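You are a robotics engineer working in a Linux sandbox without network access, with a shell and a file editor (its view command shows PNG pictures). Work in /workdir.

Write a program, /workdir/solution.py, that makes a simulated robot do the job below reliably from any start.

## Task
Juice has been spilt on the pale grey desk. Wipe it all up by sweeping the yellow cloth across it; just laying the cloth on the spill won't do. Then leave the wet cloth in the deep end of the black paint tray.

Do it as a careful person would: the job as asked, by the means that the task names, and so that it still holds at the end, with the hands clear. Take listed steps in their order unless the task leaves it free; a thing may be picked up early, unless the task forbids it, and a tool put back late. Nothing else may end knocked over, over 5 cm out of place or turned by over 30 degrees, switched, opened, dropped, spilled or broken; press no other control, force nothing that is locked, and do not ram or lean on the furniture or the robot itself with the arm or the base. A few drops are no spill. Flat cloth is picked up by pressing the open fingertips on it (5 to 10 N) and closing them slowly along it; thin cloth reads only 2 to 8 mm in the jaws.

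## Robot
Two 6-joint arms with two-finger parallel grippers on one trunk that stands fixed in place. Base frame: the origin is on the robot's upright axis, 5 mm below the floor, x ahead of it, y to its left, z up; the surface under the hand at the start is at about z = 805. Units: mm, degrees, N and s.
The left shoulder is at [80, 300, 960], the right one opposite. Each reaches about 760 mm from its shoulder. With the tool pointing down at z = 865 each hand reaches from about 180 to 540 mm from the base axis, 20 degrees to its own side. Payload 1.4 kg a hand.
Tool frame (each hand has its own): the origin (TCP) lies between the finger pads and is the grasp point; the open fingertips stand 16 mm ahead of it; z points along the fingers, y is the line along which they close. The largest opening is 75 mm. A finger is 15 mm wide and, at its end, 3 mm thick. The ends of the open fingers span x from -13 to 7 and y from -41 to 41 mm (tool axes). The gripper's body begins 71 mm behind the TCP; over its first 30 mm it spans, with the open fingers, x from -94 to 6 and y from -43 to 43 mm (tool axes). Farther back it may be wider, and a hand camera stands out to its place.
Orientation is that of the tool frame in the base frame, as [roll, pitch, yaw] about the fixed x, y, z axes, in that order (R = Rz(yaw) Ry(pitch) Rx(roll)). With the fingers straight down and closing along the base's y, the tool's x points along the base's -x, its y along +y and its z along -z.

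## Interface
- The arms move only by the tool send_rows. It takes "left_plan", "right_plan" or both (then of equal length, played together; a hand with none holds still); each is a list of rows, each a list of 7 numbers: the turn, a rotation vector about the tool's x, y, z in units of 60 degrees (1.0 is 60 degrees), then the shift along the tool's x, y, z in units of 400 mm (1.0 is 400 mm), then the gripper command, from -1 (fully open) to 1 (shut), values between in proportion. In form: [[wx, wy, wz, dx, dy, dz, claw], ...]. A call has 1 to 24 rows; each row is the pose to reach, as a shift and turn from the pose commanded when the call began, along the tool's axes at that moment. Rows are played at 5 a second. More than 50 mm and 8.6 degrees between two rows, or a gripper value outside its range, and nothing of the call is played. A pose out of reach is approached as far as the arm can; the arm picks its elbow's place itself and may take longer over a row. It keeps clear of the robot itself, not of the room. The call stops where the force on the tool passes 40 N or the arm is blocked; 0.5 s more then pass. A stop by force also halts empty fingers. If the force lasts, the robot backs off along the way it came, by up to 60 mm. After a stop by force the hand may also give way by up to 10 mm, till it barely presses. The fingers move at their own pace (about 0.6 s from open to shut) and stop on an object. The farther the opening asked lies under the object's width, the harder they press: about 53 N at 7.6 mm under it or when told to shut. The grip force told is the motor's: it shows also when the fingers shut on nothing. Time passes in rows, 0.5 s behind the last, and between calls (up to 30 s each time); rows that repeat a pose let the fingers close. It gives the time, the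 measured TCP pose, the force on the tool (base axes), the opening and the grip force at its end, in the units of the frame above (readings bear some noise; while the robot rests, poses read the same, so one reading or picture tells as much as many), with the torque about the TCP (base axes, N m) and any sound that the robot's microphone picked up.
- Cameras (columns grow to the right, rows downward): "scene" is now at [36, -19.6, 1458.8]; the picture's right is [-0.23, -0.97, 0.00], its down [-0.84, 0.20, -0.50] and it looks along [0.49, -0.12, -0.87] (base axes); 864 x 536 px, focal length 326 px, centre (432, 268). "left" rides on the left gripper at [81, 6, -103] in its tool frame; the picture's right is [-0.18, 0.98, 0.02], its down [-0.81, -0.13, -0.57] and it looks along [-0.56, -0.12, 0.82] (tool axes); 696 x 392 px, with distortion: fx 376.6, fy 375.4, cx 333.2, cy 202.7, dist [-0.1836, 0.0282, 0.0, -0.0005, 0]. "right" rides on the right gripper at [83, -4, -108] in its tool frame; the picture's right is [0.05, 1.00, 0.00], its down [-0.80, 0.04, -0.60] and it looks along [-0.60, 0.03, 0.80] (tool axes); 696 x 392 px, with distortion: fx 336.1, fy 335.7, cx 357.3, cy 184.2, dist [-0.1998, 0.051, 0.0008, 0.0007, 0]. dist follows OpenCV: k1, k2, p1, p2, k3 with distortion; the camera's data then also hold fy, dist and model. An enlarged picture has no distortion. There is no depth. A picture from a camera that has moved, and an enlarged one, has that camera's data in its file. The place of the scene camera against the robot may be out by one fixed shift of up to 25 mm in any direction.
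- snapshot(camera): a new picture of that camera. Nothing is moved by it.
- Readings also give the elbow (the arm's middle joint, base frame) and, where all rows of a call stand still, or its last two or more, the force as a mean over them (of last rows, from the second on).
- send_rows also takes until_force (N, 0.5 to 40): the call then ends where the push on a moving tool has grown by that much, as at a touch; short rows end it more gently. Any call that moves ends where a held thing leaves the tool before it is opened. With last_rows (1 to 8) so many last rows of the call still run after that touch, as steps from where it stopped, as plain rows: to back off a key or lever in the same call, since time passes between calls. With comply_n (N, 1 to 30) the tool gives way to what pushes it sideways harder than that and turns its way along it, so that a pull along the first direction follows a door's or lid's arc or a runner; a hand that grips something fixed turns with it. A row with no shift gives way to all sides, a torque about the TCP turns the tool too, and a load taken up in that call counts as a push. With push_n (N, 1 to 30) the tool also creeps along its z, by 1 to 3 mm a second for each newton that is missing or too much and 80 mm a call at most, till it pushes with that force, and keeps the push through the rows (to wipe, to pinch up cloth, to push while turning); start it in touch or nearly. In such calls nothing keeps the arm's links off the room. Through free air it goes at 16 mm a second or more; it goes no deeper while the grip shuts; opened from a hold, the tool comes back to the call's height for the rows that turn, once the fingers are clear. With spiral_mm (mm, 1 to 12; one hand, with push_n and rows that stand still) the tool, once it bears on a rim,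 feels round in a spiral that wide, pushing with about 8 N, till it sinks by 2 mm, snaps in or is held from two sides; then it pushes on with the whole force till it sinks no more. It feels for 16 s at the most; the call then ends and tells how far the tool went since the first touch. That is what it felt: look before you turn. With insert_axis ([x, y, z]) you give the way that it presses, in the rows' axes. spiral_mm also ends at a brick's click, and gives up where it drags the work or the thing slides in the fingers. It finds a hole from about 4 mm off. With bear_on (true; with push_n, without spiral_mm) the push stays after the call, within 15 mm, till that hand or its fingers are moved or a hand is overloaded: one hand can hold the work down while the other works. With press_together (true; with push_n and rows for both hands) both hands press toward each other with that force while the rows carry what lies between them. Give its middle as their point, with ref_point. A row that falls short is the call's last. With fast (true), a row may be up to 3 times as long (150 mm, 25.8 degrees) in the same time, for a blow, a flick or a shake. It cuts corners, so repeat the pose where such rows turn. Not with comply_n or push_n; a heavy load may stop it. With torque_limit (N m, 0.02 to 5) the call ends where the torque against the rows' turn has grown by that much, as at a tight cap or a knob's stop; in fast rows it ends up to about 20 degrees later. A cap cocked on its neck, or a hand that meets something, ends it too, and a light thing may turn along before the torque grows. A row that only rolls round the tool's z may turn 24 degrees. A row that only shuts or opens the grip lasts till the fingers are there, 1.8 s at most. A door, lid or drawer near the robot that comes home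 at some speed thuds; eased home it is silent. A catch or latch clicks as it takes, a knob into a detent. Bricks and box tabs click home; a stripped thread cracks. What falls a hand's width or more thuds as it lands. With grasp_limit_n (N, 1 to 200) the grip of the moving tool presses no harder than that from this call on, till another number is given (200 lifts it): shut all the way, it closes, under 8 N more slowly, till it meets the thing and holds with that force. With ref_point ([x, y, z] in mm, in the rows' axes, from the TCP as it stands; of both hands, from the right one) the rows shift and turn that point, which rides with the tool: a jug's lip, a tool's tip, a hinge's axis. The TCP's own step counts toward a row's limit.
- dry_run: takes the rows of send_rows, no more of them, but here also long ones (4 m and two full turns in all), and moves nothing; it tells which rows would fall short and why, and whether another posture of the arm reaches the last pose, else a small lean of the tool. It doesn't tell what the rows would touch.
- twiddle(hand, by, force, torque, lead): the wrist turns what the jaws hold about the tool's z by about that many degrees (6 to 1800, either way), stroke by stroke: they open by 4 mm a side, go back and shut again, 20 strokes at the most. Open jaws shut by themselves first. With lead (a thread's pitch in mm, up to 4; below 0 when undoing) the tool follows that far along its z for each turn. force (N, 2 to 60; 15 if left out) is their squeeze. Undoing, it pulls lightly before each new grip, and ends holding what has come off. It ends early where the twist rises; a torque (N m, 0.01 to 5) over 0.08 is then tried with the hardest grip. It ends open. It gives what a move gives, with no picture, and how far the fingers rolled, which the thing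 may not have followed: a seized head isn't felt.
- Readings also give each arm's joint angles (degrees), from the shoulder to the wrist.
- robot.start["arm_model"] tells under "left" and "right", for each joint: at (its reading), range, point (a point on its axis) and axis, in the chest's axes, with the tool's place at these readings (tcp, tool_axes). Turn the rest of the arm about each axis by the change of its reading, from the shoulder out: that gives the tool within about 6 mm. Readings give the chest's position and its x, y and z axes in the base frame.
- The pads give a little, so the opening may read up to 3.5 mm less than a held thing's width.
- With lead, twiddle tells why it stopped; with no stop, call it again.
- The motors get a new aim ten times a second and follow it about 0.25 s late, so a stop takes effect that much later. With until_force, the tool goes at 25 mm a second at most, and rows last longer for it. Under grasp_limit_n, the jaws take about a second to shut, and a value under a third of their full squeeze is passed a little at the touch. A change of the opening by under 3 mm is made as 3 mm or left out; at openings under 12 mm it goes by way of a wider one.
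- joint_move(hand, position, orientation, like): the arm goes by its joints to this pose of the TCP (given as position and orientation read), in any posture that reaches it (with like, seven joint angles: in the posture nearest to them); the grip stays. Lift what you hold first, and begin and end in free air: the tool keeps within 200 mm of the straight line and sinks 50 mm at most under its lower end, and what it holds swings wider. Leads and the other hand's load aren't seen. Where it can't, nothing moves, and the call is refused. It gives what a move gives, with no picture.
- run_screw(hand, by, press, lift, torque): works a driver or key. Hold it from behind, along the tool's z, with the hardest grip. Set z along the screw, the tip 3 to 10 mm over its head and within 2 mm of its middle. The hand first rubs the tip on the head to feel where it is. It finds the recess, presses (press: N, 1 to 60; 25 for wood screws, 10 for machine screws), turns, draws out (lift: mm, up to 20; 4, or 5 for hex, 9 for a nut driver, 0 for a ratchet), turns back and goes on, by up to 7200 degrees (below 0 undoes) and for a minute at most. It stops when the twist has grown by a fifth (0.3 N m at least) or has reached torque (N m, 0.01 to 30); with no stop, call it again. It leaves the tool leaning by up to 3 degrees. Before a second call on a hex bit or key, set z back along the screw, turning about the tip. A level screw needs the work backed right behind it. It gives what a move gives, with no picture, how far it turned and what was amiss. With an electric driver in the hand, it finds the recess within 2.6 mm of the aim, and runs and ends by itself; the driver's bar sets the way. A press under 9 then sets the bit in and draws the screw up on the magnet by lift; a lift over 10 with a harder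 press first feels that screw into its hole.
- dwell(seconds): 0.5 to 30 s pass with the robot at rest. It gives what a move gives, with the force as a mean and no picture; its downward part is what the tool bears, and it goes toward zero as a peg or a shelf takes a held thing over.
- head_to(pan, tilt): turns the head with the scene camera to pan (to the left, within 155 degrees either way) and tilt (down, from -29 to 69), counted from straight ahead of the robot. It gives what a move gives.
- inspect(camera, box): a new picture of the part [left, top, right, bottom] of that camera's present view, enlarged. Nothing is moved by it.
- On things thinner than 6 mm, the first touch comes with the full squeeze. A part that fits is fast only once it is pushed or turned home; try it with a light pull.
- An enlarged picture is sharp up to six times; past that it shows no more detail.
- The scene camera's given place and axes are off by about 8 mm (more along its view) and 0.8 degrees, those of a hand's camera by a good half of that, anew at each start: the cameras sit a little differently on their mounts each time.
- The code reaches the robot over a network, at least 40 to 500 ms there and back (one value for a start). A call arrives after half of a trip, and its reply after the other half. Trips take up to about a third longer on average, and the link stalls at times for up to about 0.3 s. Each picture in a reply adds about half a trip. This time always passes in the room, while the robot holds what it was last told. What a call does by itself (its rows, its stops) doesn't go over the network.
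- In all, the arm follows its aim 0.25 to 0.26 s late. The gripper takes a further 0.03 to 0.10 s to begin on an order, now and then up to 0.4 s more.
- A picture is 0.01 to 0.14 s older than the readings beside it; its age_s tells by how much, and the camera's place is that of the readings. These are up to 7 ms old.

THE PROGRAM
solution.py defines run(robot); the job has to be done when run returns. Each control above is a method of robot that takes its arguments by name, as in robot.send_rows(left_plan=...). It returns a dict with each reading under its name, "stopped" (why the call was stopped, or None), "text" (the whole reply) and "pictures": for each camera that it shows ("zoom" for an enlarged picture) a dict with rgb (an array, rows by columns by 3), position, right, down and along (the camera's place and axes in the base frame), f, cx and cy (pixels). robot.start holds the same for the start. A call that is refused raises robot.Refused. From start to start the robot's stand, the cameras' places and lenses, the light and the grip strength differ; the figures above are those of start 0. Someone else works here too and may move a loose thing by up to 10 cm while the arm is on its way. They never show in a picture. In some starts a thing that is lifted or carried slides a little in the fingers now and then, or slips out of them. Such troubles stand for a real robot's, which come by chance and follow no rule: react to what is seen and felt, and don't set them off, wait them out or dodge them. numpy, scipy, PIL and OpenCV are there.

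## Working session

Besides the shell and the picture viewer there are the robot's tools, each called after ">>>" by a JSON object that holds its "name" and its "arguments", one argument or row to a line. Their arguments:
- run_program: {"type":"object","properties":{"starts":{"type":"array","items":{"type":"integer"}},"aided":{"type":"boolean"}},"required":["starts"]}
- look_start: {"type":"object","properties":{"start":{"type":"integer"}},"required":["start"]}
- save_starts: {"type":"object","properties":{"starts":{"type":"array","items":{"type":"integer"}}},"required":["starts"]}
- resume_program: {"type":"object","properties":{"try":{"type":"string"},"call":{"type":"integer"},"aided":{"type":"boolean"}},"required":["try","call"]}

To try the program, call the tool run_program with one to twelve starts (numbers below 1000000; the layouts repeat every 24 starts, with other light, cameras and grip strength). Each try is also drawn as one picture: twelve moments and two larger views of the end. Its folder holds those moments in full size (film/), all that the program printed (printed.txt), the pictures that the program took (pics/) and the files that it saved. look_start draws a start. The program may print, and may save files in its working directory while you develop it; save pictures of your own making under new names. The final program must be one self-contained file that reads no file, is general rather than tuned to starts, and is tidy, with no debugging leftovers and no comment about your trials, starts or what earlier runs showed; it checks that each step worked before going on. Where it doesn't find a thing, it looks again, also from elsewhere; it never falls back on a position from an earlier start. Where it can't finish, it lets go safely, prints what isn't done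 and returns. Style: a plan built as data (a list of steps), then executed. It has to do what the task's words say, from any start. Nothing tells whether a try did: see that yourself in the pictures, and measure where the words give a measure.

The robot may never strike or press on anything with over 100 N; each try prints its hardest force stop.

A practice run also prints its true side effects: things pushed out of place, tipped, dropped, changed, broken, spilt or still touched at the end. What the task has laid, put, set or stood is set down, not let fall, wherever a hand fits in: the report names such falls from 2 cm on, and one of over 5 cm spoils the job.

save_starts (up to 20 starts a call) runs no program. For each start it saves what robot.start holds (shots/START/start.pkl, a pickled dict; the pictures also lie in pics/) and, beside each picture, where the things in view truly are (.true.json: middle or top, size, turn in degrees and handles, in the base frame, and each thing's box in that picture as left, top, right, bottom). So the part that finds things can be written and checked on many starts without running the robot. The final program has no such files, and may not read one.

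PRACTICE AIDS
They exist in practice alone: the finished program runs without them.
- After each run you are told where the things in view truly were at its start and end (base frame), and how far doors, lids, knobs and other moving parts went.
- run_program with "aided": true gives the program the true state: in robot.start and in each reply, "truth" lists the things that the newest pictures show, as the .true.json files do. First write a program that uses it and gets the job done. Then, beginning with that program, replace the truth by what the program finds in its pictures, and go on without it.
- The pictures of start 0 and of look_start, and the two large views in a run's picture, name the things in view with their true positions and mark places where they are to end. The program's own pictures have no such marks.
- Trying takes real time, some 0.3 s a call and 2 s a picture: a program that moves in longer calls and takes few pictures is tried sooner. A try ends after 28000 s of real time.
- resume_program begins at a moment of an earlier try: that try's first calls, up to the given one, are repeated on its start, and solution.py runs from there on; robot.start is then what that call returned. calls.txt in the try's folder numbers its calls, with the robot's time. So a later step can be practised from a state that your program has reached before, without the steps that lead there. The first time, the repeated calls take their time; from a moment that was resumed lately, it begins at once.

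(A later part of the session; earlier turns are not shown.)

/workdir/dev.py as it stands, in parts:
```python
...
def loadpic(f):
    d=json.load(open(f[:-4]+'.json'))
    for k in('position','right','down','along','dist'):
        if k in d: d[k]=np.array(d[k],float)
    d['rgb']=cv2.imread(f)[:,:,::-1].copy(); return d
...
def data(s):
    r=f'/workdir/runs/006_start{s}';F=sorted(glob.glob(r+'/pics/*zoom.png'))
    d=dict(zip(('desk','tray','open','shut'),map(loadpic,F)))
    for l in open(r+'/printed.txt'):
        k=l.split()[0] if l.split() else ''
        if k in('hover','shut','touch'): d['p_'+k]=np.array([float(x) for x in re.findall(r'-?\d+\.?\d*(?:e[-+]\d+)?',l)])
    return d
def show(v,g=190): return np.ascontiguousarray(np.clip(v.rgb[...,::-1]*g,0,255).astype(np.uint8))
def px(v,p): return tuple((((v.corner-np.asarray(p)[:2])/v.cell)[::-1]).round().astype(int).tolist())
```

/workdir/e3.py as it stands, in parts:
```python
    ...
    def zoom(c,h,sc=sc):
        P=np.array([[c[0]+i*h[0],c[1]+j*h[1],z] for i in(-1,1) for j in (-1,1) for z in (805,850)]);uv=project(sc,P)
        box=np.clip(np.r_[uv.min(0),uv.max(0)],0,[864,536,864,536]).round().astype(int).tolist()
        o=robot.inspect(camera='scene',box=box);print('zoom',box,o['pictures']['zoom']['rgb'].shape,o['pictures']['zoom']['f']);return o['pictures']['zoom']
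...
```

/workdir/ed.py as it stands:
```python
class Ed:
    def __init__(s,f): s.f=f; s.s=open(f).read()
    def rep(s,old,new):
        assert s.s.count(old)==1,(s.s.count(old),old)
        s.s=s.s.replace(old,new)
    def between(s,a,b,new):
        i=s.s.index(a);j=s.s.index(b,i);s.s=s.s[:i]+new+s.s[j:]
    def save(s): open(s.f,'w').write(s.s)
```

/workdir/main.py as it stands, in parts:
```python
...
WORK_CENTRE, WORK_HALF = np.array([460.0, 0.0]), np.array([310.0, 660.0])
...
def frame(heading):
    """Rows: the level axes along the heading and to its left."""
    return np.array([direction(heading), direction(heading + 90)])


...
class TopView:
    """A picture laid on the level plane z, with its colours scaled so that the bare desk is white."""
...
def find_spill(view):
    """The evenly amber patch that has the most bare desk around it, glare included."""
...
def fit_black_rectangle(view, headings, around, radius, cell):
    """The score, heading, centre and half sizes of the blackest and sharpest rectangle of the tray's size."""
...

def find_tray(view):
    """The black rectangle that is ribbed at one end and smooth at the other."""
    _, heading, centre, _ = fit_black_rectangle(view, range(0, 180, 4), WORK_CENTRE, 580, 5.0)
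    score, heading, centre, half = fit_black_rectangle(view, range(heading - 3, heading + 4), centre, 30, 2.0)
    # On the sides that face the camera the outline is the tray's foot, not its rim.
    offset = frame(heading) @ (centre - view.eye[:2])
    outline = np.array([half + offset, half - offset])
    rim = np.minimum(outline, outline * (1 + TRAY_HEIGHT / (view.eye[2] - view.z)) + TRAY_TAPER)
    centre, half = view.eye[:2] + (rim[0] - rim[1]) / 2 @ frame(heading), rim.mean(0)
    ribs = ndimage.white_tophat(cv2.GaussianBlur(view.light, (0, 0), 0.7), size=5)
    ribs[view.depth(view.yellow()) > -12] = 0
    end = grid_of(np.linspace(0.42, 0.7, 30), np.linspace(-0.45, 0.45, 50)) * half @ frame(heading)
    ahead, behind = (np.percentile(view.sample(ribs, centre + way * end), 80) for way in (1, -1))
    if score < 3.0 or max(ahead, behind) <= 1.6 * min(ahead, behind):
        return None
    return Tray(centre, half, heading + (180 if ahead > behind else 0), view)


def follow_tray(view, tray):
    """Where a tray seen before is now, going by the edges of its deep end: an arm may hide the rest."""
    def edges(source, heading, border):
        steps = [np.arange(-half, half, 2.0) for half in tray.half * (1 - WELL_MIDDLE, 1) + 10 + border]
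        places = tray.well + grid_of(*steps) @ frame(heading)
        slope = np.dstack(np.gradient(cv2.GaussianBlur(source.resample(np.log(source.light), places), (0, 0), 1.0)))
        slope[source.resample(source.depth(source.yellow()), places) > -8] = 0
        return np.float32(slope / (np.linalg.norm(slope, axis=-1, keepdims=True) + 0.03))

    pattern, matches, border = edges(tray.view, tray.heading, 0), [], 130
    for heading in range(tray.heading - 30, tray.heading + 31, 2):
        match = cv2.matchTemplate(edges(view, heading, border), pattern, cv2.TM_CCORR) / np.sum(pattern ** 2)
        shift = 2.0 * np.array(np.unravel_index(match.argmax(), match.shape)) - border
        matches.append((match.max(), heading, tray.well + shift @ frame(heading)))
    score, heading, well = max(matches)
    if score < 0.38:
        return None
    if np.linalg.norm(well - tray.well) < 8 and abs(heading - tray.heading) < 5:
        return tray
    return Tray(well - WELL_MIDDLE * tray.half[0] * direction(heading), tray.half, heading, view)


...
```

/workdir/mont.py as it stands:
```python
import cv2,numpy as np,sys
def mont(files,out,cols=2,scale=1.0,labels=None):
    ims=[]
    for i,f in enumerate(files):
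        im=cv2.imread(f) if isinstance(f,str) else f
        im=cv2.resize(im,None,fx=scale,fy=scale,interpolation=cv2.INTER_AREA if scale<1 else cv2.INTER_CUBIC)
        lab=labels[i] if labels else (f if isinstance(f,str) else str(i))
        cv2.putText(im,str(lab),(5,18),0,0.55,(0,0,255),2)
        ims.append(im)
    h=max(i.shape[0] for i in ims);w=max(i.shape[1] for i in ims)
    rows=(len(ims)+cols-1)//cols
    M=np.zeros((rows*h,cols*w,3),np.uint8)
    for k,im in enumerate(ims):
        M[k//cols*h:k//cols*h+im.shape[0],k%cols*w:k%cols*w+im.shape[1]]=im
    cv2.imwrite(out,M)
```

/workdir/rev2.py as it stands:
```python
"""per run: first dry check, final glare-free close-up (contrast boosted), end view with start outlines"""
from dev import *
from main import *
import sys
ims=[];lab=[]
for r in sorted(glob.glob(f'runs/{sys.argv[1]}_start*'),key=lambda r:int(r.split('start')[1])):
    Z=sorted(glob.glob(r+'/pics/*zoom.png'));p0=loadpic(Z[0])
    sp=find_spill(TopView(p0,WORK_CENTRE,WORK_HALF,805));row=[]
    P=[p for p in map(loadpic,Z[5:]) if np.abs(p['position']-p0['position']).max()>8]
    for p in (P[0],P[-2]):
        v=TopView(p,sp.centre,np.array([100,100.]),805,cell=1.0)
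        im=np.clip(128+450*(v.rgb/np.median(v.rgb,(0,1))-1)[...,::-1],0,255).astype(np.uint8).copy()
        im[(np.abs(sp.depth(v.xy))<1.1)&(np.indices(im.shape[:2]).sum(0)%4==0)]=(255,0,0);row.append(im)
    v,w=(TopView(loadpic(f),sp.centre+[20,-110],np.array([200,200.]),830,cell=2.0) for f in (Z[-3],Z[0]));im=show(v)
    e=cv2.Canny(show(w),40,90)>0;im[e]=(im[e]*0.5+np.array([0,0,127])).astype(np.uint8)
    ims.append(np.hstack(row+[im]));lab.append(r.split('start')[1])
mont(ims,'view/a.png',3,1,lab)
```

View /workdir/view/b.png

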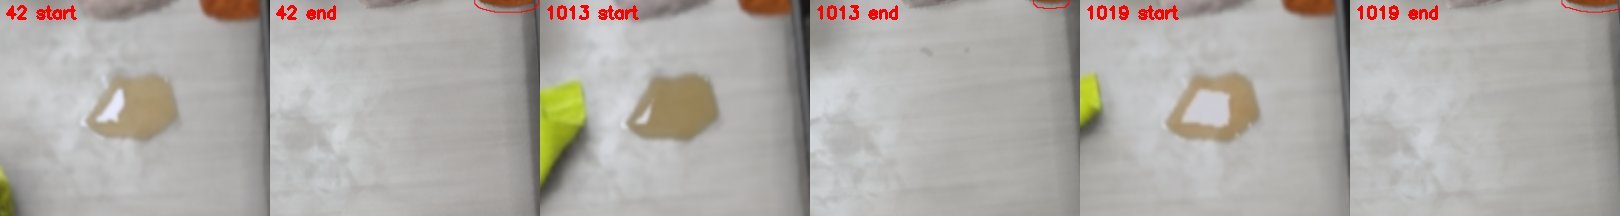

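>>> {"name": "run_program", "arguments": {
  "starts": [4803,4806,4807,4808,4811,4813,4816,4817,4818,4821,4822,4823]
}}

```text
start 4803: the program ran to its end; ended at 154 s after 88 calls; force stops 0; side effects: none; picture: runs/017_start4803/film.png
truly, at the start (base frame, mm): yellow cleaning cloth middle [407.0, 306.0, 814.0], its own corners [[465.0, 254.0, 798.0], [399.0, 305.0, 798.0], [293.0, 350.0, 807.0], [436.0, 362.0, 816.0]], 39% lying open; paint tray middle [470.0, -200.0, 830.0], turned -84.0 degrees; drinking glass middle [515.0, 341.0, 840.0], turned 139.0 degrees; crumpled sandwich wrapper middle [621.0, 129.0, 818.0]; filler jar middle [573.0, 551.0, 889.0], turned 126.0 degrees; lime middle [673.0, 410.0, 815.0], turned 98.0 degrees; filler jar lid middle [573.0, 551.0, 973.0], turned 126.0 degrees; green flask middle [741.0, 224.0, 908.0], turned 68.0 degrees; plastic cup middle [715.0, 99.0, 841.0], turned 124.0 degrees; flask stopper middle [741.0, 224.0, 1026.0], turned 68.0 degrees; crumpled snack packet middle [620.0, 0.0, 824.0]; green lunch bag middle [742.0, -146.0, 886.0]; black tool pouch middle [69.0, -546.0, 810.0]; masking tape roll middle [612.0, 673.0, 818.0], turned 96.0 degrees; tape measure middle [820.0, 399.0, 830.0], turned 86.0 degrees
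truly, at the end (base frame, mm): 
Done: no juice is seen on the desk, and the cloth lies in the tray's deep end.

start 4806: the program ran to its end; ended at 162 s after 86 calls; force stops 0; side effects: none; picture: runs/017_start4806/film.png
truly, at the start (base frame, mm): yellow cleaning cloth middle [353.0, 255.0, 825.0], its own corners [[370.0, 292.0, 811.0], [308.0, 351.0, 811.0], [308.0, 293.0, 850.0], [454.0, 204.0, 817.0]], 38% lying open; paint tray middle [353.0, -322.0, 839.0], turned -96.0 degrees; drinking glass middle [545.0, 216.0, 853.0], turned 99.0 degrees; crumpled snack packet middle [541.0, -160.0, 837.0]; filler jar middle [607.0, 389.0, 902.0], turned 114.0 degrees; green lunch bag middle [631.0, -327.0, 899.0]; filler jar lid middle [607.0, 389.0, 986.0], turned 114.0 degrees; lime middle [676.0, 231.0, 828.0], turned 87.0 degrees; crumpled sandwich wrapper middle [568.0, -34.0, 831.0]; plastic cup middle [671.0, -130.0, 854.0], turned 130.0 degrees; green flask middle [653.0, 74.0, 921.0], turned 31.0 degrees; masking tape roll middle [670.0, 501.0, 831.0], turned 84.0 degrees; flask stopper middle [653.0, 74.0, 1039.0], turned 31.0 degrees; crumpled tissue middle [779.0, -258.0, 824.0]; tape measure middle [773.0, 191.0, 826.0], turned -130.0 degrees; green carrier bag middle [824.0, 409.0, 859.0]
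truly, at the end (base frame, mm): yellow cleaning cloth middle [354.0, -225.0, 831.0], its own corners [[345.0, -199.0, 814.0], [318.0, -191.0, 815.0], [295.0, -251.0, 848.0], [439.0, -189.0, 820.0]], 30% lying open; paint tray middle [353.0, -322.0, 839.0], turned -96.0 degrees; filler jar middle [607.0, 389.0, 902.0], turned 114.0 degrees; drinking glass middle [545.0, 216.0, 853.0], turned 99.0 degrees; green lunch bag middle [631.0, -327.0, 899.0]
Done: no juice is seen on the desk, and the cloth lies in the tray's deep end.

start 4807: the program ran to its end; ended at 148 s after 90 calls; force stops 0; side effects: none; picture: runs/017_start4807/film.png
truly, at the start (base frame, mm): yellow cleaning cloth middle [533.0, 252.0, 817.0], its own corners [[504.0, 173.0, 801.0], [558.0, 188.0, 807.0], [482.0, 264.0, 801.0], [595.0, 294.0, 804.0]], 35% lying open; paint tray middle [486.0, -226.0, 829.0], turned -92.0 degrees; drinking glass middle [684.0, 264.0, 843.0], turned 124.0 degrees; filler jar middle [698.0, 501.0, 892.0], turned 118.0 degrees; crumpled sandwich wrapper middle [684.0, 77.0, 821.0]; crumpled snack packet middle [663.0, -50.0, 827.0]; filler jar lid middle [698.0, 501.0, 976.0], turned 118.0 degrees; green lunch bag middle [763.0, -212.0, 889.0]; lime middle [776.0, 347.0, 818.0], turned 90.0 degrees; green flask middle [796.0, 184.0, 911.0], turned 116.0 degrees; black tool pouch middle [38.0, -510.0, 812.0]; flask stopper middle [796.0, 184.0, 1029.0], turned 116.0 degrees
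truly, at the end (base frame, mm): yellow cleaning cloth middle [490.0, -122.0, 823.0], its own corners [[471.0, -165.0, 805.0], [538.0, -176.0, 805.0], [444.0, -146.0, 805.0], [557.0, -95.0, 814.0]], 23% lying open; paint tray middle [486.0, -226.0, 829.0], turned -92.0 degrees; black tool pouch middle [38.0, -510.0, 812.0]; filler jar middle [698.0, 501.0, 892.0], turned 118.0 degrees
Done: no juice is seen on the desk, and the cloth lies in the tray's deep end.

start 4808: the program ran to its end; ended at 171 s after 88 calls; force stops 0; side effects: none; picture: runs/017_start4808/film.png
truly, at the start (base frame, mm): yellow cleaning cloth middle [453.0, 304.0, 817.0], its own corners [[454.0, 241.0, 800.0], [515.0, 271.0, 800.0], [421.0, 335.0, 800.0], [541.0, 318.0, 800.0]], 36% lying open; paint tray middle [486.0, -203.0, 829.0], turned -88.0 degrees; drinking glass middle [614.0, 288.0, 842.0], turned 113.0 degrees; crumpled sandwich wrapper middle [660.0, 113.0, 820.0]; green flask middle [724.0, 232.0, 910.0], turned 66.0 degrees; filler jar middle [642.0, 538.0, 891.0], turned 122.0 degrees; filler jar lid middle [642.0, 538.0, 975.0], turned 122.0 degrees; lime middle [731.0, 390.0, 817.0], turned 94.0 degrees; flask stopper middle [724.0, 232.0, 1028.0], turned 66.0 degrees; crumpled snack packet middle [650.0, -15.0, 826.0]; green lunch bag middle [761.0, -169.0, 888.0]; black tool pouch middle [62.0, -521.0, 812.0]
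truly, at the end (base frame, mm): yellow cleaning cloth middle [487.0, -105.0, 822.0], its own corners [[461.0, -160.0, 804.0], [531.0, -147.0, 804.0], [432.0, -99.0, 804.0], [587.0, -74.0, 809.0]], 31% lying open; paint tray middle [486.0, -203.0, 829.0], turned -88.0 degrees; black tool pouch middle [62.0, -521.0, 812.0]; filler jar middle [642.0, 538.0, 891.0], turned 122.0 degrees; glove box middle [208.0, -802.0, 752.0], turned 159.0 degrees; drinking glass middle [614.0, 288.0, 842.0], turned 113.0 degrees
Done: no juice is seen on the desk, and the cloth lies in the tray's deep end.

start 4811: the program ran to its end; ended at 177 s after 88 calls; force stops 0; side effects: none; picture: runs/017_start4811/film.png
truly, at the start (base frame, mm): yellow cleaning cloth middle [430.0, 345.0, 825.0], its own corners [[501.0, 258.0, 812.0], [446.0, 438.0, 812.0], [352.0, 329.0, 812.0], [457.0, 403.0, 817.0]], 42% lying open; paint tray middle [451.0, -181.0, 840.0], turned -86.0 degrees; drinking glass middle [615.0, 339.0, 855.0], turned 46.0 degrees; crumpled sandwich wrapper middle [614.0, 142.0, 832.0]; lime middle [674.0, 421.0, 830.0], turned 96.0 degrees; filler jar middle [580.0, 565.0, 903.0], turned 124.0 degrees; green flask middle [744.0, 273.0, 922.0], turned 116.0 degrees; crumpled snack packet middle [608.0, 13.0, 838.0]; green lunch bag middle [725.0, -136.0, 900.0]; flask stopper middle [744.0, 273.0, 1040.0], turned 116.0 degrees; black tool pouch middle [38.0, -513.0, 824.0]; tape measure middle [802.0, 407.0, 827.0], turned 95.0 degrees; plastic cup middle [786.0, 96.0, 856.0], turned 79.0 degrees
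truly, at the end (base frame, mm): yellow cleaning cloth middle [445.0, -88.0, 832.0], its own corners [[507.0, -70.0, 816.0], [414.0, -69.0, 816.0], [378.0, -60.0, 817.0], [461.0, -68.0, 835.0]], 25% lying open; paint tray middle [451.0, -181.0, 840.0], turned -86.0 degrees; black tool pouch middle [38.0, -513.0, 824.0]; filler jar middle [580.0, 565.0, 903.0], turned 124.0 degrees; drinking glass middle [615.0, 339.0, 855.0], turned 46.0 degrees; glove box middle [229.0, -843.0, 764.0], turned 162.0 degrees; lime middle [674.0, 421.0, 830.0], turned 96.0 degrees; masking tape roll middle [623.0, 686.0, 832.0], turned 94.0 degrees
Done: no juice is seen on the desk, and the cloth lies in the tray's deep end.

start 4813: the program ran to its end; ended at 172 s after 85 calls; force stops 0; side effects: none; picture: runs/017_start4813/film.png
truly, at the start (base frame, mm): yellow cleaning cloth middle [440.0, 250.0, 822.0], its own corners [[532.0, 195.0, 812.0], [398.0, 284.0, 812.0], [320.0, 221.0, 817.0], [446.0, 319.0, 817.0]], 46% lying open; paint tray middle [421.0, -273.0, 840.0], turned -92.0 degrees; drinking glass middle [585.0, 218.0, 855.0], turned 93.0 degrees; filler jar middle [625.0, 456.0, 904.0], turned 118.0 degrees; crumpled snack packet middle [597.0, -96.0, 838.0]; filler jar lid middle [625.0, 456.0, 987.0], turned 118.0 degrees; green lunch bag middle [698.0, -257.0, 900.0]; lime middle [704.0, 303.0, 830.0], turned 91.0 degrees; crumpled sandwich wrapper middle [615.0, 31.0, 832.0]; green flask middle [740.0, 144.0, 923.0], turned 39.0 degrees; masking tape roll middle [680.0, 572.0, 833.0], turned 88.0 degrees; flask stopper middle [740.0, 144.0, 1041.0], turned 39.0 degrees; tape measure middle [810.0, 278.0, 828.0], turned 110.0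 degrees
truly, at the end (base frame, mm): yellow cleaning cloth middle [442.0, -175.0, 832.0], its own corners [[543.0, -228.0, 816.0], [385.0, -169.0, 838.0], [332.0, -203.0, 821.0], [424.0, -144.0, 816.0]], 35% lying open; paint tray middle [421.0, -273.0, 840.0], turned -92.0 degrees; filler jar middle [625.0, 456.0, 904.0], turned 118.0 degrees; black tool pouch middle [-23.0, -563.0, 824.0]; glove box middle [120.0, -800.0, 765.0], turned 149.0 degrees; drinking glass middle [585.0, 218.0, 855.0], turned 93.0 degrees
Done: no juice is seen on the desk, and the cloth lies in the tray's deep end.

start 4816: the program ran to its end; ended at 159 s after 87 calls; force stops 0; side effects: none; picture: runs/017_start4816/film.png
truly, at the start (base frame, mm): yellow cleaning cloth middle [432.0, 284.0, 818.0], its own corners [[438.0, 183.0, 811.0], [452.0, 278.0, 801.0], [388.0, 266.0, 801.0], [463.0, 354.0, 801.0]], 31% lying open; paint tray middle [452.0, -240.0, 830.0], turned -94.0 degrees; drinking glass middle [633.0, 254.0, 844.0], turned 51.0 degrees; crumpled snack packet middle [634.0, -69.0, 827.0]; filler jar middle [681.0, 482.0, 893.0], turned 116.0 degrees; green lunch bag middle [730.0, -233.0, 889.0]; filler jar lid middle [681.0, 482.0, 976.0], turned 116.0 degrees; green flask middle [748.0, 239.0, 912.0], turned 131.0 degrees; crumpled sandwich wrapper middle [657.0, 58.0, 821.0]; lime middle [755.0, 326.0, 819.0], turned 89.0 degrees; flask stopper middle [748.0, 239.0, 1030.0], turned 131.0 degrees
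truly, at the end (base frame, mm): yellow cleaning cloth middle [448.0, -134.0, 824.0], its own corners [[529.0, -173.0, 805.0], [452.0, -80.0, 819.0], [437.0, -166.0, 805.0], [450.0, -107.0, 808.0]], 26% lying open; paint tray middle [457.0, -227.0, 830.0], turned -92.0 degrees; black tool pouch middle [-2.0, -514.0, 813.0]; filler jar lid middle [681.0, 482.0, 976.0], turned 116.0 degrees; filler jar middle [681.0, 482.0, 893.0], turned 116.0 degrees; glove box middle [105.0, -809.0, 754.0], turned 175.0 degrees
Done: no juice is seen on the desk, and the cloth lies in the tray's deep end.

start 4817: the program ran to its end; ended at 176 s after 87 calls; force stops 0; side effects: none; picture: runs/017_start4817/film.png
truly, at the start (base frame, mm): yellow cleaning cloth middle [437.0, 344.0, 814.0], its own corners [[493.0, 247.0, 800.0], [457.0, 396.0, 800.0], [384.0, 329.0, 801.0], [469.0, 405.0, 816.0]], 36% lying open; paint tray middle [468.0, -174.0, 830.0], turned -86.0 degrees; drinking glass middle [644.0, 348.0, 842.0], turned 115.0 degrees; crumpled sandwich wrapper middle [630.0, 149.0, 820.0]; green flask middle [730.0, 278.0, 910.0], turned 126.0 degrees; filler jar middle [596.0, 572.0, 891.0], turned 124.0 degrees; filler jar lid middle [596.0, 572.0, 974.0], turned 124.0 degrees; flask stopper middle [730.0, 278.0, 1028.0], turned 126.0 degrees; crumpled snack packet middle [624.0, 20.0, 825.0]; green lunch bag middle [742.0, -129.0, 888.0]
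truly, at the end (base frame, mm): yellow cleaning cloth middle [454.0, -55.0, 821.0], its own corners [[529.0, -59.0, 804.0], [387.0, -79.0, 806.0], [434.0, -72.0, 812.0], [421.0, -59.0, 810.0]], 28% lying open; paint tray middle [468.0, -174.0, 830.0], turned -86.0 degrees; black tool pouch middle [55.0, -507.0, 811.0]; filler jar middle [596.0, 572.0, 891.0], turned 124.0 degrees; glove box middle [243.0, -763.0, 752.0], turned 88.0 degrees; drinking glass middle [644.0, 348.0, 842.0], turned 115.0 degrees
Done: no juice is seen on the desk, and the cloth lies in the tray's deep end.

start 4818: the program ran to its end; ended at 166 s after 88 calls; force stops 0; side effects: none; picture: runs/017_start4818/film.png
truly, at the start (base frame, mm): yellow cleaning cloth middle [372.0, 301.0, 825.0], its own corners [[389.0, 300.0, 807.0], [347.0, 399.0, 807.0], [303.0, 307.0, 804.0], [423.0, 339.0, 808.0]], 32% lying open; paint tray middle [473.0, -188.0, 835.0], turned -86.0 degrees; drinking glass middle [587.0, 359.0, 849.0], turned 82.0 degrees; crumpled sandwich wrapper middle [640.0, 134.0, 827.0]; lime middle [704.0, 412.0, 824.0], turned 96.0 degrees; filler jar middle [611.0, 557.0, 898.0], turned 124.0 degrees; filler jar lid middle [611.0, 557.0, 981.0], turned 124.0 degrees; green flask middle [771.0, 273.0, 917.0], turned 109.0 degrees; crumpled snack packet middle [632.0, 5.0, 832.0]; green lunch bag middle [748.0, -146.0, 895.0]; flask stopper middle [771.0, 273.0, 1035.0], turned 109.0 degrees; black tool pouch middle [57.0, -515.0, 818.0]
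truly, at the end (base frame, mm): yellow cleaning cloth middle [470.0, -83.0, 826.0], its own corners [[464.0, -55.0, 811.0], [395.0, -73.0, 811.0], [404.0, -108.0, 815.0], [462.0, -52.0, 816.0]], 23% lying open; paint tray middle [474.0, -190.0, 835.0], turned -86.0 degrees; black tool pouch middle [57.0, -515.0, 818.0]; filler jar middle [611.0, 557.0, 898.0], turned 124.0 degrees; drinking glass middle [587.0, 359.0, 849.0], turned 82.0 degrees; glove box middle [270.0, -782.0, 759.0], turned 100.0 degrees
Done: no juice is seen on the desk, and the cloth lies in the tray's deep end.

start 4821: the program ran to its end; ended at 177 s after 88 calls; force stops 0; side effects: none; picture: runs/017_start4821/film.png
truly, at the start (base frame, mm): yellow cleaning cloth middle [449.0, 228.0, 819.0], its own corners [[493.0, 164.0, 803.0], [441.0, 229.0, 802.0], [348.0, 297.0, 811.0], [490.0, 276.0, 821.0]], 39% lying open; paint tray middle [447.0, -381.0, 832.0], turned -129.0 degrees; drinking glass middle [577.0, 189.0, 845.0], turned 120.0 degrees; crumpled snack packet middle [587.0, -118.0, 828.0]; filler jar middle [666.0, 429.0, 894.0], turned 113.0 degrees; filler jar lid middle [666.0, 429.0, 977.0], turned 113.0 degrees; green lunch bag middle [728.0, -334.0, 891.0]; lime middle [731.0, 269.0, 820.0], turned 85.0 degrees; crumpled sandwich wrapper middle [618.0, 7.0, 822.0]; masking tape roll middle [732.0, 539.0, 823.0], turned 83.0 degrees; tape measure middle [819.0, 239.0, 841.0], turned 142.0 degrees; green flask middle [794.0, 125.0, 913.0], turned 55.0 degrees; crumpled tissue middle [823.0, -222.0, 816.0]; plastic cup middle [729.0, 11.0, 846.0], turned 136.0 degrees
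truly, at the end (base frame, mm): yellow cleaning cloth middle [519.0, -289.0, 823.0], its own corners [[632.0, -345.0, 815.0], [507.0, -289.0, 814.0], [464.0, -204.0, 812.0], [528.0, -263.0, 843.0]], 39% lying open; paint tray middle [447.0, -380.0, 832.0], turned -129.0 degrees; filler jar middle [666.0, 429.0, 894.0], turned 113.0 degrees; black tool pouch middle [-72.0, -526.0, 814.0]; tall water bottle middle [507.0, -869.0, 894.0], turned 168.0 degrees
Done: no juice is seen on the desk, and the cloth lies in the tray's deep end.

start 4822: the program ran to its end; ended at 158 s after 97 calls; force stops 0; side effects: none; picture: runs/017_start4822/film.png
truly, at the start (base frame, mm): yellow cleaning cloth middle [410.0, 255.0, 813.0], its own corners [[381.0, 182.0, 796.0], [439.0, 194.0, 797.0], [383.0, 316.0, 800.0], [461.0, 233.0, 797.0]], 37% lying open; paint tray middle [471.0, -204.0, 826.0], turned -89.0 degrees; drinking glass middle [650.0, 285.0, 839.0], turned 58.0 degrees; crumpled sandwich wrapper middle [653.0, 108.0, 816.0]; filler jar middle [646.0, 533.0, 888.0], turned 121.0 degrees; lime middle [731.0, 383.0, 814.0], turned 93.0 degrees; filler jar lid middle [646.0, 533.0, 971.0], turned 121.0 degrees; green lunch bag middle [747.0, -177.0, 885.0]; crumpled snack packet middle [639.0, -20.0, 822.0]; green flask middle [780.0, 220.0, 907.0], turned 134.0 degrees; flask stopper middle [780.0, 220.0, 1025.0], turned 134.0 degrees; black tool pouch middle [38.0, -510.0, 808.0]
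truly, at the end (base frame, mm): yellow cleaning cloth middle [472.0, -92.0, 820.0], its own corners [[581.0, -99.0, 801.0], [507.0, -141.0, 812.0], [399.0, -110.0, 801.0], [487.0, -106.0, 802.0]], 36% lying open; paint tray middle [471.0, -204.0, 826.0], turned -89.0 degrees; black tool pouch middle [38.0, -510.0, 808.0]; filler jar middle [646.0, 533.0, 888.0], turned 121.0 degrees; glove box middle [191.0, -859.0, 834.0], turned -98.0 degrees
Done: no juice is seen on the desk, and the cloth lies in the tray's deep end.

start 4823: the program ran to its end; ended at 153 s after 87 calls; force stops 0; side effects: none; picture: runs/017_start4823/film.png
truly, at the start (base frame, mm): yellow cleaning cloth middle [417.0, 214.0, 827.0], its own corners [[405.0, 144.0, 820.0], [416.0, 128.0, 810.0], [397.0, 304.0, 814.0], [434.0, 195.0, 810.0]], 35% lying open; paint tray middle [416.0, -252.0, 838.0], turned -96.0 degrees; drinking glass middle [620.0, 201.0, 853.0], turned 34.0 degrees; green lunch bag middle [689.0, -260.0, 898.0]; crumpled snack packet middle [601.0, -91.0, 836.0]; filler jar middle [676.0, 457.0, 902.0], turned 114.0 degrees; filler jar lid middle [676.0, 457.0, 985.0], turned 114.0 degrees; lime middle [742.0, 297.0, 828.0], turned 86.0 degrees; crumpled sandwich wrapper middle [631.0, 34.0, 830.0]; green flask middle [795.0, 110.0, 921.0], turned 92.0 degrees; masking tape roll middle [741.0, 567.0, 831.0], turned 84.0 degrees
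truly, at the end (base frame, mm): yellow cleaning cloth middle [438.0, -163.0, 828.0], its own corners [[508.0, -167.0, 814.0], [448.0, -166.0, 818.0], [397.0, -146.0, 820.0], [453.0, -165.0, 826.0]], 33% lying open; paint tray middle [416.0, -252.0, 838.0], turned -96.0 degrees; glove box middle [102.0, -789.0, 848.0], turned -121.0 degrees; black tool pouch middle [-56.0, -504.0, 822.0]; filler jar middle [676.0, 457.0, 902.0], turned 114.0 degrees
Done: no juice is seen on the desk, and the cloth lies in the tray's deep end.
```

```bash
cd /workdir && python rev2.py 017; cmp solution.py runs/017_start4803/solution.py && cmp solution.py runs/016_start2400/solution.py && cmp solution.py main.py && echo "same file in both batches"; diff <(cut -d' ' -f2- runs/017_start4822/calls.txt | grep -oE "send_rows|inspect|head_to|snapshot" | sort | uniq -c) <(cut -d' ' -f2- runs/017_start4823/calls.txt | grep -oE "send_rows|inspect|head_to|snapshot" | sort | uniq -c)
```

```text
same file in both batches
1,4c1,4
<       9 head_to
<      22 inspect
<      57 send_rows
<       9 snapshot
---
>       6 head_to
>      19 inspect
>      56 send_rows
>       6 snapshot
```

View /workdir/view/a.png

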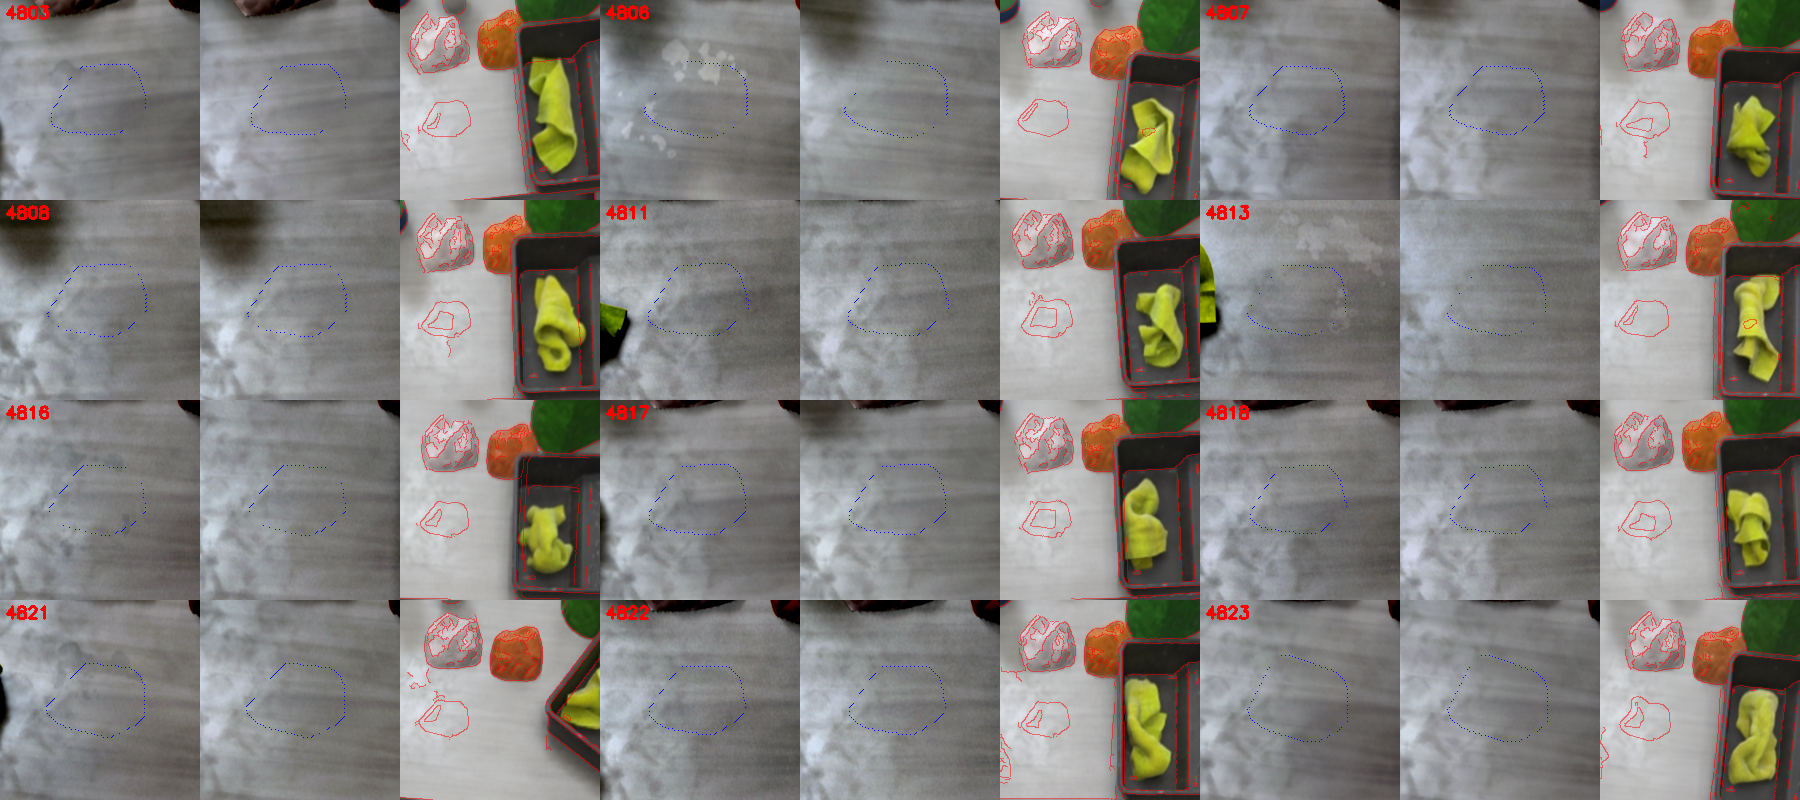

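```bash
cd /workdir && grep -nE "head_to" runs/017_start4822/calls.txt | cut -c1-90; cat > t13.py <<'EOF'
from dev import *
import main,inspect as I,sys
from main import *
src=I.getsource(main.find_tray).replace("    if score < 3.0","    print('%.2f/%.1f'%(score,max(ahead,behind)/min(ahead,behind)),end=' ')\n    if score < 3.0");exec(src)
r='runs/017_start4822'
for f in sorted(glob.glob(r+'/pics/*zoom.png'))[:5]:
    p=loadpic(f)
    print(f[-12:],'spill',find_spill(TopView(p,WORK_CENTRE,WORK_HALF,805)) is not None,'tray',find_tray(TopView(p,WORK_CENTRE,WORK_HALF,869)) is not None)
for r in sorted(glob.glob('runs/01[567]_*')):
    print(r[14:],end=':');find_tray(TopView(loadpic(sorted(glob.glob(r+'/pics/*zoom.png'))[0]),WORK_CENTRE,WORK_HALF,869))
EOF
python t13.py
```

```text
5:5 7.6 s head_to
9:9 10.2 s head_to
12:12 12.6 s head_to
16:16 18.6 s head_to
54:54 93.9 s head_to
57:57 96.3 s head_to
67:67 117.4 s head_to
92:92 155.2 s head_to
95:95 157.7 s head_to
3.83/1.1 008_zoom.png spill True tray False
3.82/1.1 009_zoom.png spill True tray False
3.94/1.0 012_zoom.png spill True tray False
3.87/9.4 015_zoom.png spill True tray True
3.12/inf 020_zoom.png spill False tray True
1008:4.02/11.3 1009:3.97/10.7 1010:3.80/8.3 1011:3.80/9.9 1013:4.04/13.7 1014:3.71/11.8 1015:4.02/11.1 1016:4.05/13.6 1017:3.94/7.2 1018:4.00/11.2 1019:3.96/12.3 1021:3.74/11.4 2400:4.11/12.4 2401:3.96/12.4 2402:3.65/7.2 2405:3.85/10.1 2409:3.91/8.1 2412:3.78/8.5 2415:3.81/10.4 2419:3.83/9.5 2429:4.02/10.4 2433:3.96/13.6 2443:3.80/10.7 2453:3.98/12.9 4803:3.74/9.5 4806:3.55/12.1 4807:4.05/13.5 4808:4.03/8.3 4811:3.94/6.8 4813:3.63/10.4 4816:4.03/7.4 4817:4.04/11.2 4818:4.00/7.4 4821:4.08/10.2 4822:3.83/1.1 4823:3.92/11.3 <string>:14: RuntimeWarning: divide by zero encountered in scalar divide
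```

```bash
cd /workdir && cp main.py main_v3.py && python - <<'EOF'
from dev import *
from main import *
ims=[];lab=[]
Z=sorted(glob.glob('runs/017_start4822/pics/*zoom.png'))
for f in (Z[0],Z[3]):
    v=TopView(loadpic(f),WORK_CENTRE,WORK_HALF,869);im=show(v)
    s,h,c,half=fit_black_rectangle(v,range(0,180,4),WORK_CENTRE,580,5.0)
    s2,h2,c2,half2=fit_black_rectangle(v,range(h+60,h+121,4),WORK_CENTRE,580,5.0)
    for hh,cc,ha,col in((h,c,half,(0,0,255)),(h2,c2,half2,(0,255,0))):
        cv2.polylines(im,[np.array([px(v,cc+np.array(k)*ha@frame(hh)) for k in((1,1),(1,-1),(-1,-1),(-1,1))])],True,col,1)
    print(round(s,2),h,half,'|',round(s2,2),h2,half2);ims.append(im[:,230:600].copy());lab.append(f[-12:-9])
mont(ims,'view/b.png',2,1.2,lab)
EOF
```

```text
4.1 0 [155. 160.] | 4.1 88 [160. 155.]
3.95 88 [160. 155.] | 3.89 180 [155. 160.]
```

View /workdir/view/b.png

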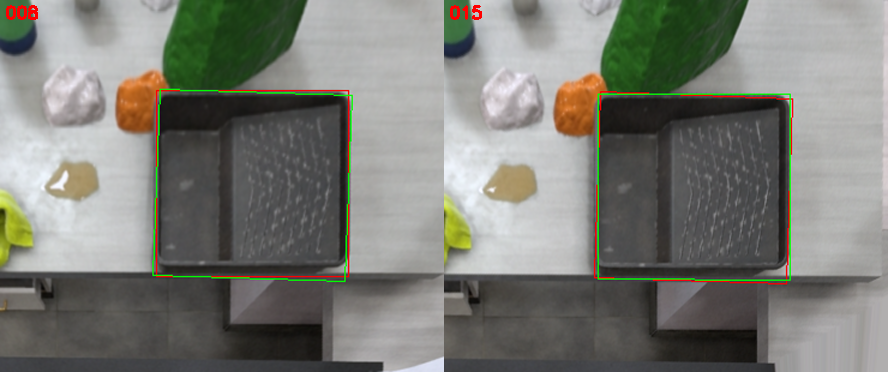

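```bash
cd /workdir && cat > e8.py <<'EOF'
from ed import Ed
e=Ed('main.py')
e.rep('''def find_tray(view):
    """The black rectangle that is ribbed at one end and smooth at the other."""
    _, heading, centre, _ = fit_black_rectangle(view, range(0, 180, 4), WORK_CENTRE, 580, 5.0)
''','''def fit_tray(view, heading, centre):
    """The black rectangle near a rough fit, if it is ribbed at one end and smooth at the other."""
''')
e.rep("<= 1.6 * min(ahead, behind)","<= 2.8 * min(ahead, behind)")
e.rep('''def follow_tray(view, tray):''','''def find_tray(view):
    """The tray, whose outline may look square: the ribs tell which way is its length."""
    _, heading, centre, _ = fit_black_rectangle(view, range(0, 180, 4), WORK_CENTRE, 580, 5.0)
    return fit_tray(view, heading, centre) or fit_tray(view, heading + 90, centre)


def follow_tray(view, tray):''')
e.save()
EOF
python e8.py && cat > t14.py <<'EOF'
from dev import *
import main,main_v3,inspect as I
from main import *
R=[]
exec(I.getsource(main.fit_tray).replace("def fit_tray","def probe").replace("    if score < 3.0","    return score,max(ahead,behind)/min(ahead,behind)\n    if score < 3.0"))
same=0
for r in sorted(glob.glob('runs/00[89]_*')+glob.glob('runs/01*_*')):
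    Z=sorted(glob.glob(r+'/pics/*zoom.png'))
    for f in Z[:4 if '4822' in r else 1]:
        v=TopView(loadpic(f),WORK_CENTRE,WORK_HALF,869);a,b=main_v3.find_tray(v),find_tray(v)
        if a is not None and b is not None and a.heading==b.heading and np.allclose(a.centre,b.centre): same+=1
        else: print(f,'old',a and (a.centre.round(),a.heading),'new',b and (b.centre.round(),b.half.round(),b.heading))
        _,h,c,_=fit_black_rectangle(v,[b.heading],b.centre,40,5.0)
        R.append(probe(v,b.heading,c)+probe(v,b.heading+90,c))
R=np.array(R);print('same',same,'of',len(R));print('right: score, ratio; wrong: score, ratio');print(R.min(0).round(2),R.max(0).round(2))
EOF
python t14.py
```

```text
runs/017_start4822/pics/008_zoom.png old None new (array([ 473., -222.]), array([160., 146.]), 89)
runs/017_start4822/pics/009_zoom.png old None new (array([ 473., -222.]), array([160., 146.]), 89)
runs/017_start4822/pics/012_zoom.png old None new (array([ 473., -228.]), array([160., 146.]), 89)
same 90 of 93
right: score, ratio; wrong: score, ratio
[3.56 5.81 2.93 1.  ] [ 4.11 14.11  3.94  1.92]
```

```bash
cd /workdir && diff main.py solution.py; ls runs | tail -5; wc -l main.py; cat rev2.py
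```

```text
287,288c287,289
< def fit_tray(view, heading, centre):
<     """The black rectangle near a rough fit, if it is ribbed at one end and smooth at the other."""
---
> def find_tray(view):
>     """The black rectangle that is ribbed at one end and smooth at the other."""
>     _, heading, centre, _ = fit_black_rectangle(view, range(0, 180, 4), WORK_CENTRE, 580, 5.0)
299c300
<     if score < 3.0 or max(ahead, behind) <= 2.8 * min(ahead, behind):
---
>     if score < 3.0 or max(ahead, behind) <= 1.6 * min(ahead, behind):
302,307d302
< 
< 
< def find_tray(view):
<     """The tray, whose outline may look square: the ribs tell which way is its length."""
<     _, heading, centre, _ = fit_black_rectangle(view, range(0, 180, 4), WORK_CENTRE, 580, 5.0)
<     return fit_tray(view, heading, centre) or fit_tray(view, heading + 90, centre)
017_start4817
017_start4818
017_start4821
017_start4822
017_start4823
954 main.py
"""per run: first dry check, final glare-free close-up (contrast boosted), end view with start outlines"""
from dev import *
from main import *
import sys
ims=[];lab=[]
for r in sorted(glob.glob(f'runs/{sys.argv[1]}_start*'),key=lambda r:int(r.split('start')[1])):
    Z=sorted(glob.glob(r+'/pics/*zoom.png'));p0=loadpic(Z[0])
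    sp=find_spill(TopView(p0,WORK_CENTRE,WORK_HALF,805));row=[]
    P=[p for p in map(loadpic,Z[5:]) if np.abs(p['position']-p0['position']).max()>8]
    for p in (P[0],P[-2]):
        v=TopView(p,sp.centre,np.array([100,100.]),805,cell=1.0)
        im=np.clip(128+450*(v.rgb/np.median(v.rgb,(0,1))-1)[...,::-1],0,255).astype(np.uint8).copy()
        im[(np.abs(sp.depth(v.xy))<1.1)&(np.indices(im.shape[:2]).sum(0)%4==0)]=(255,0,0);row.append(im)
    v,w=(TopView(loadpic(f),sp.centre+[20,-110],np.array([200,200.]),830,cell=2.0) for f in (Z[-3],Z[0]));im=show(v)
    e=cv2.Canny(show(w),40,90)>0;im[e]=(im[e]*0.5+np.array([0,0,127])).astype(np.uint8)
    ims.append(np.hstack(row+[im]));lab.append(r.split('start')[1])
mont(ims,'view/a.png',3,1,lab)
```

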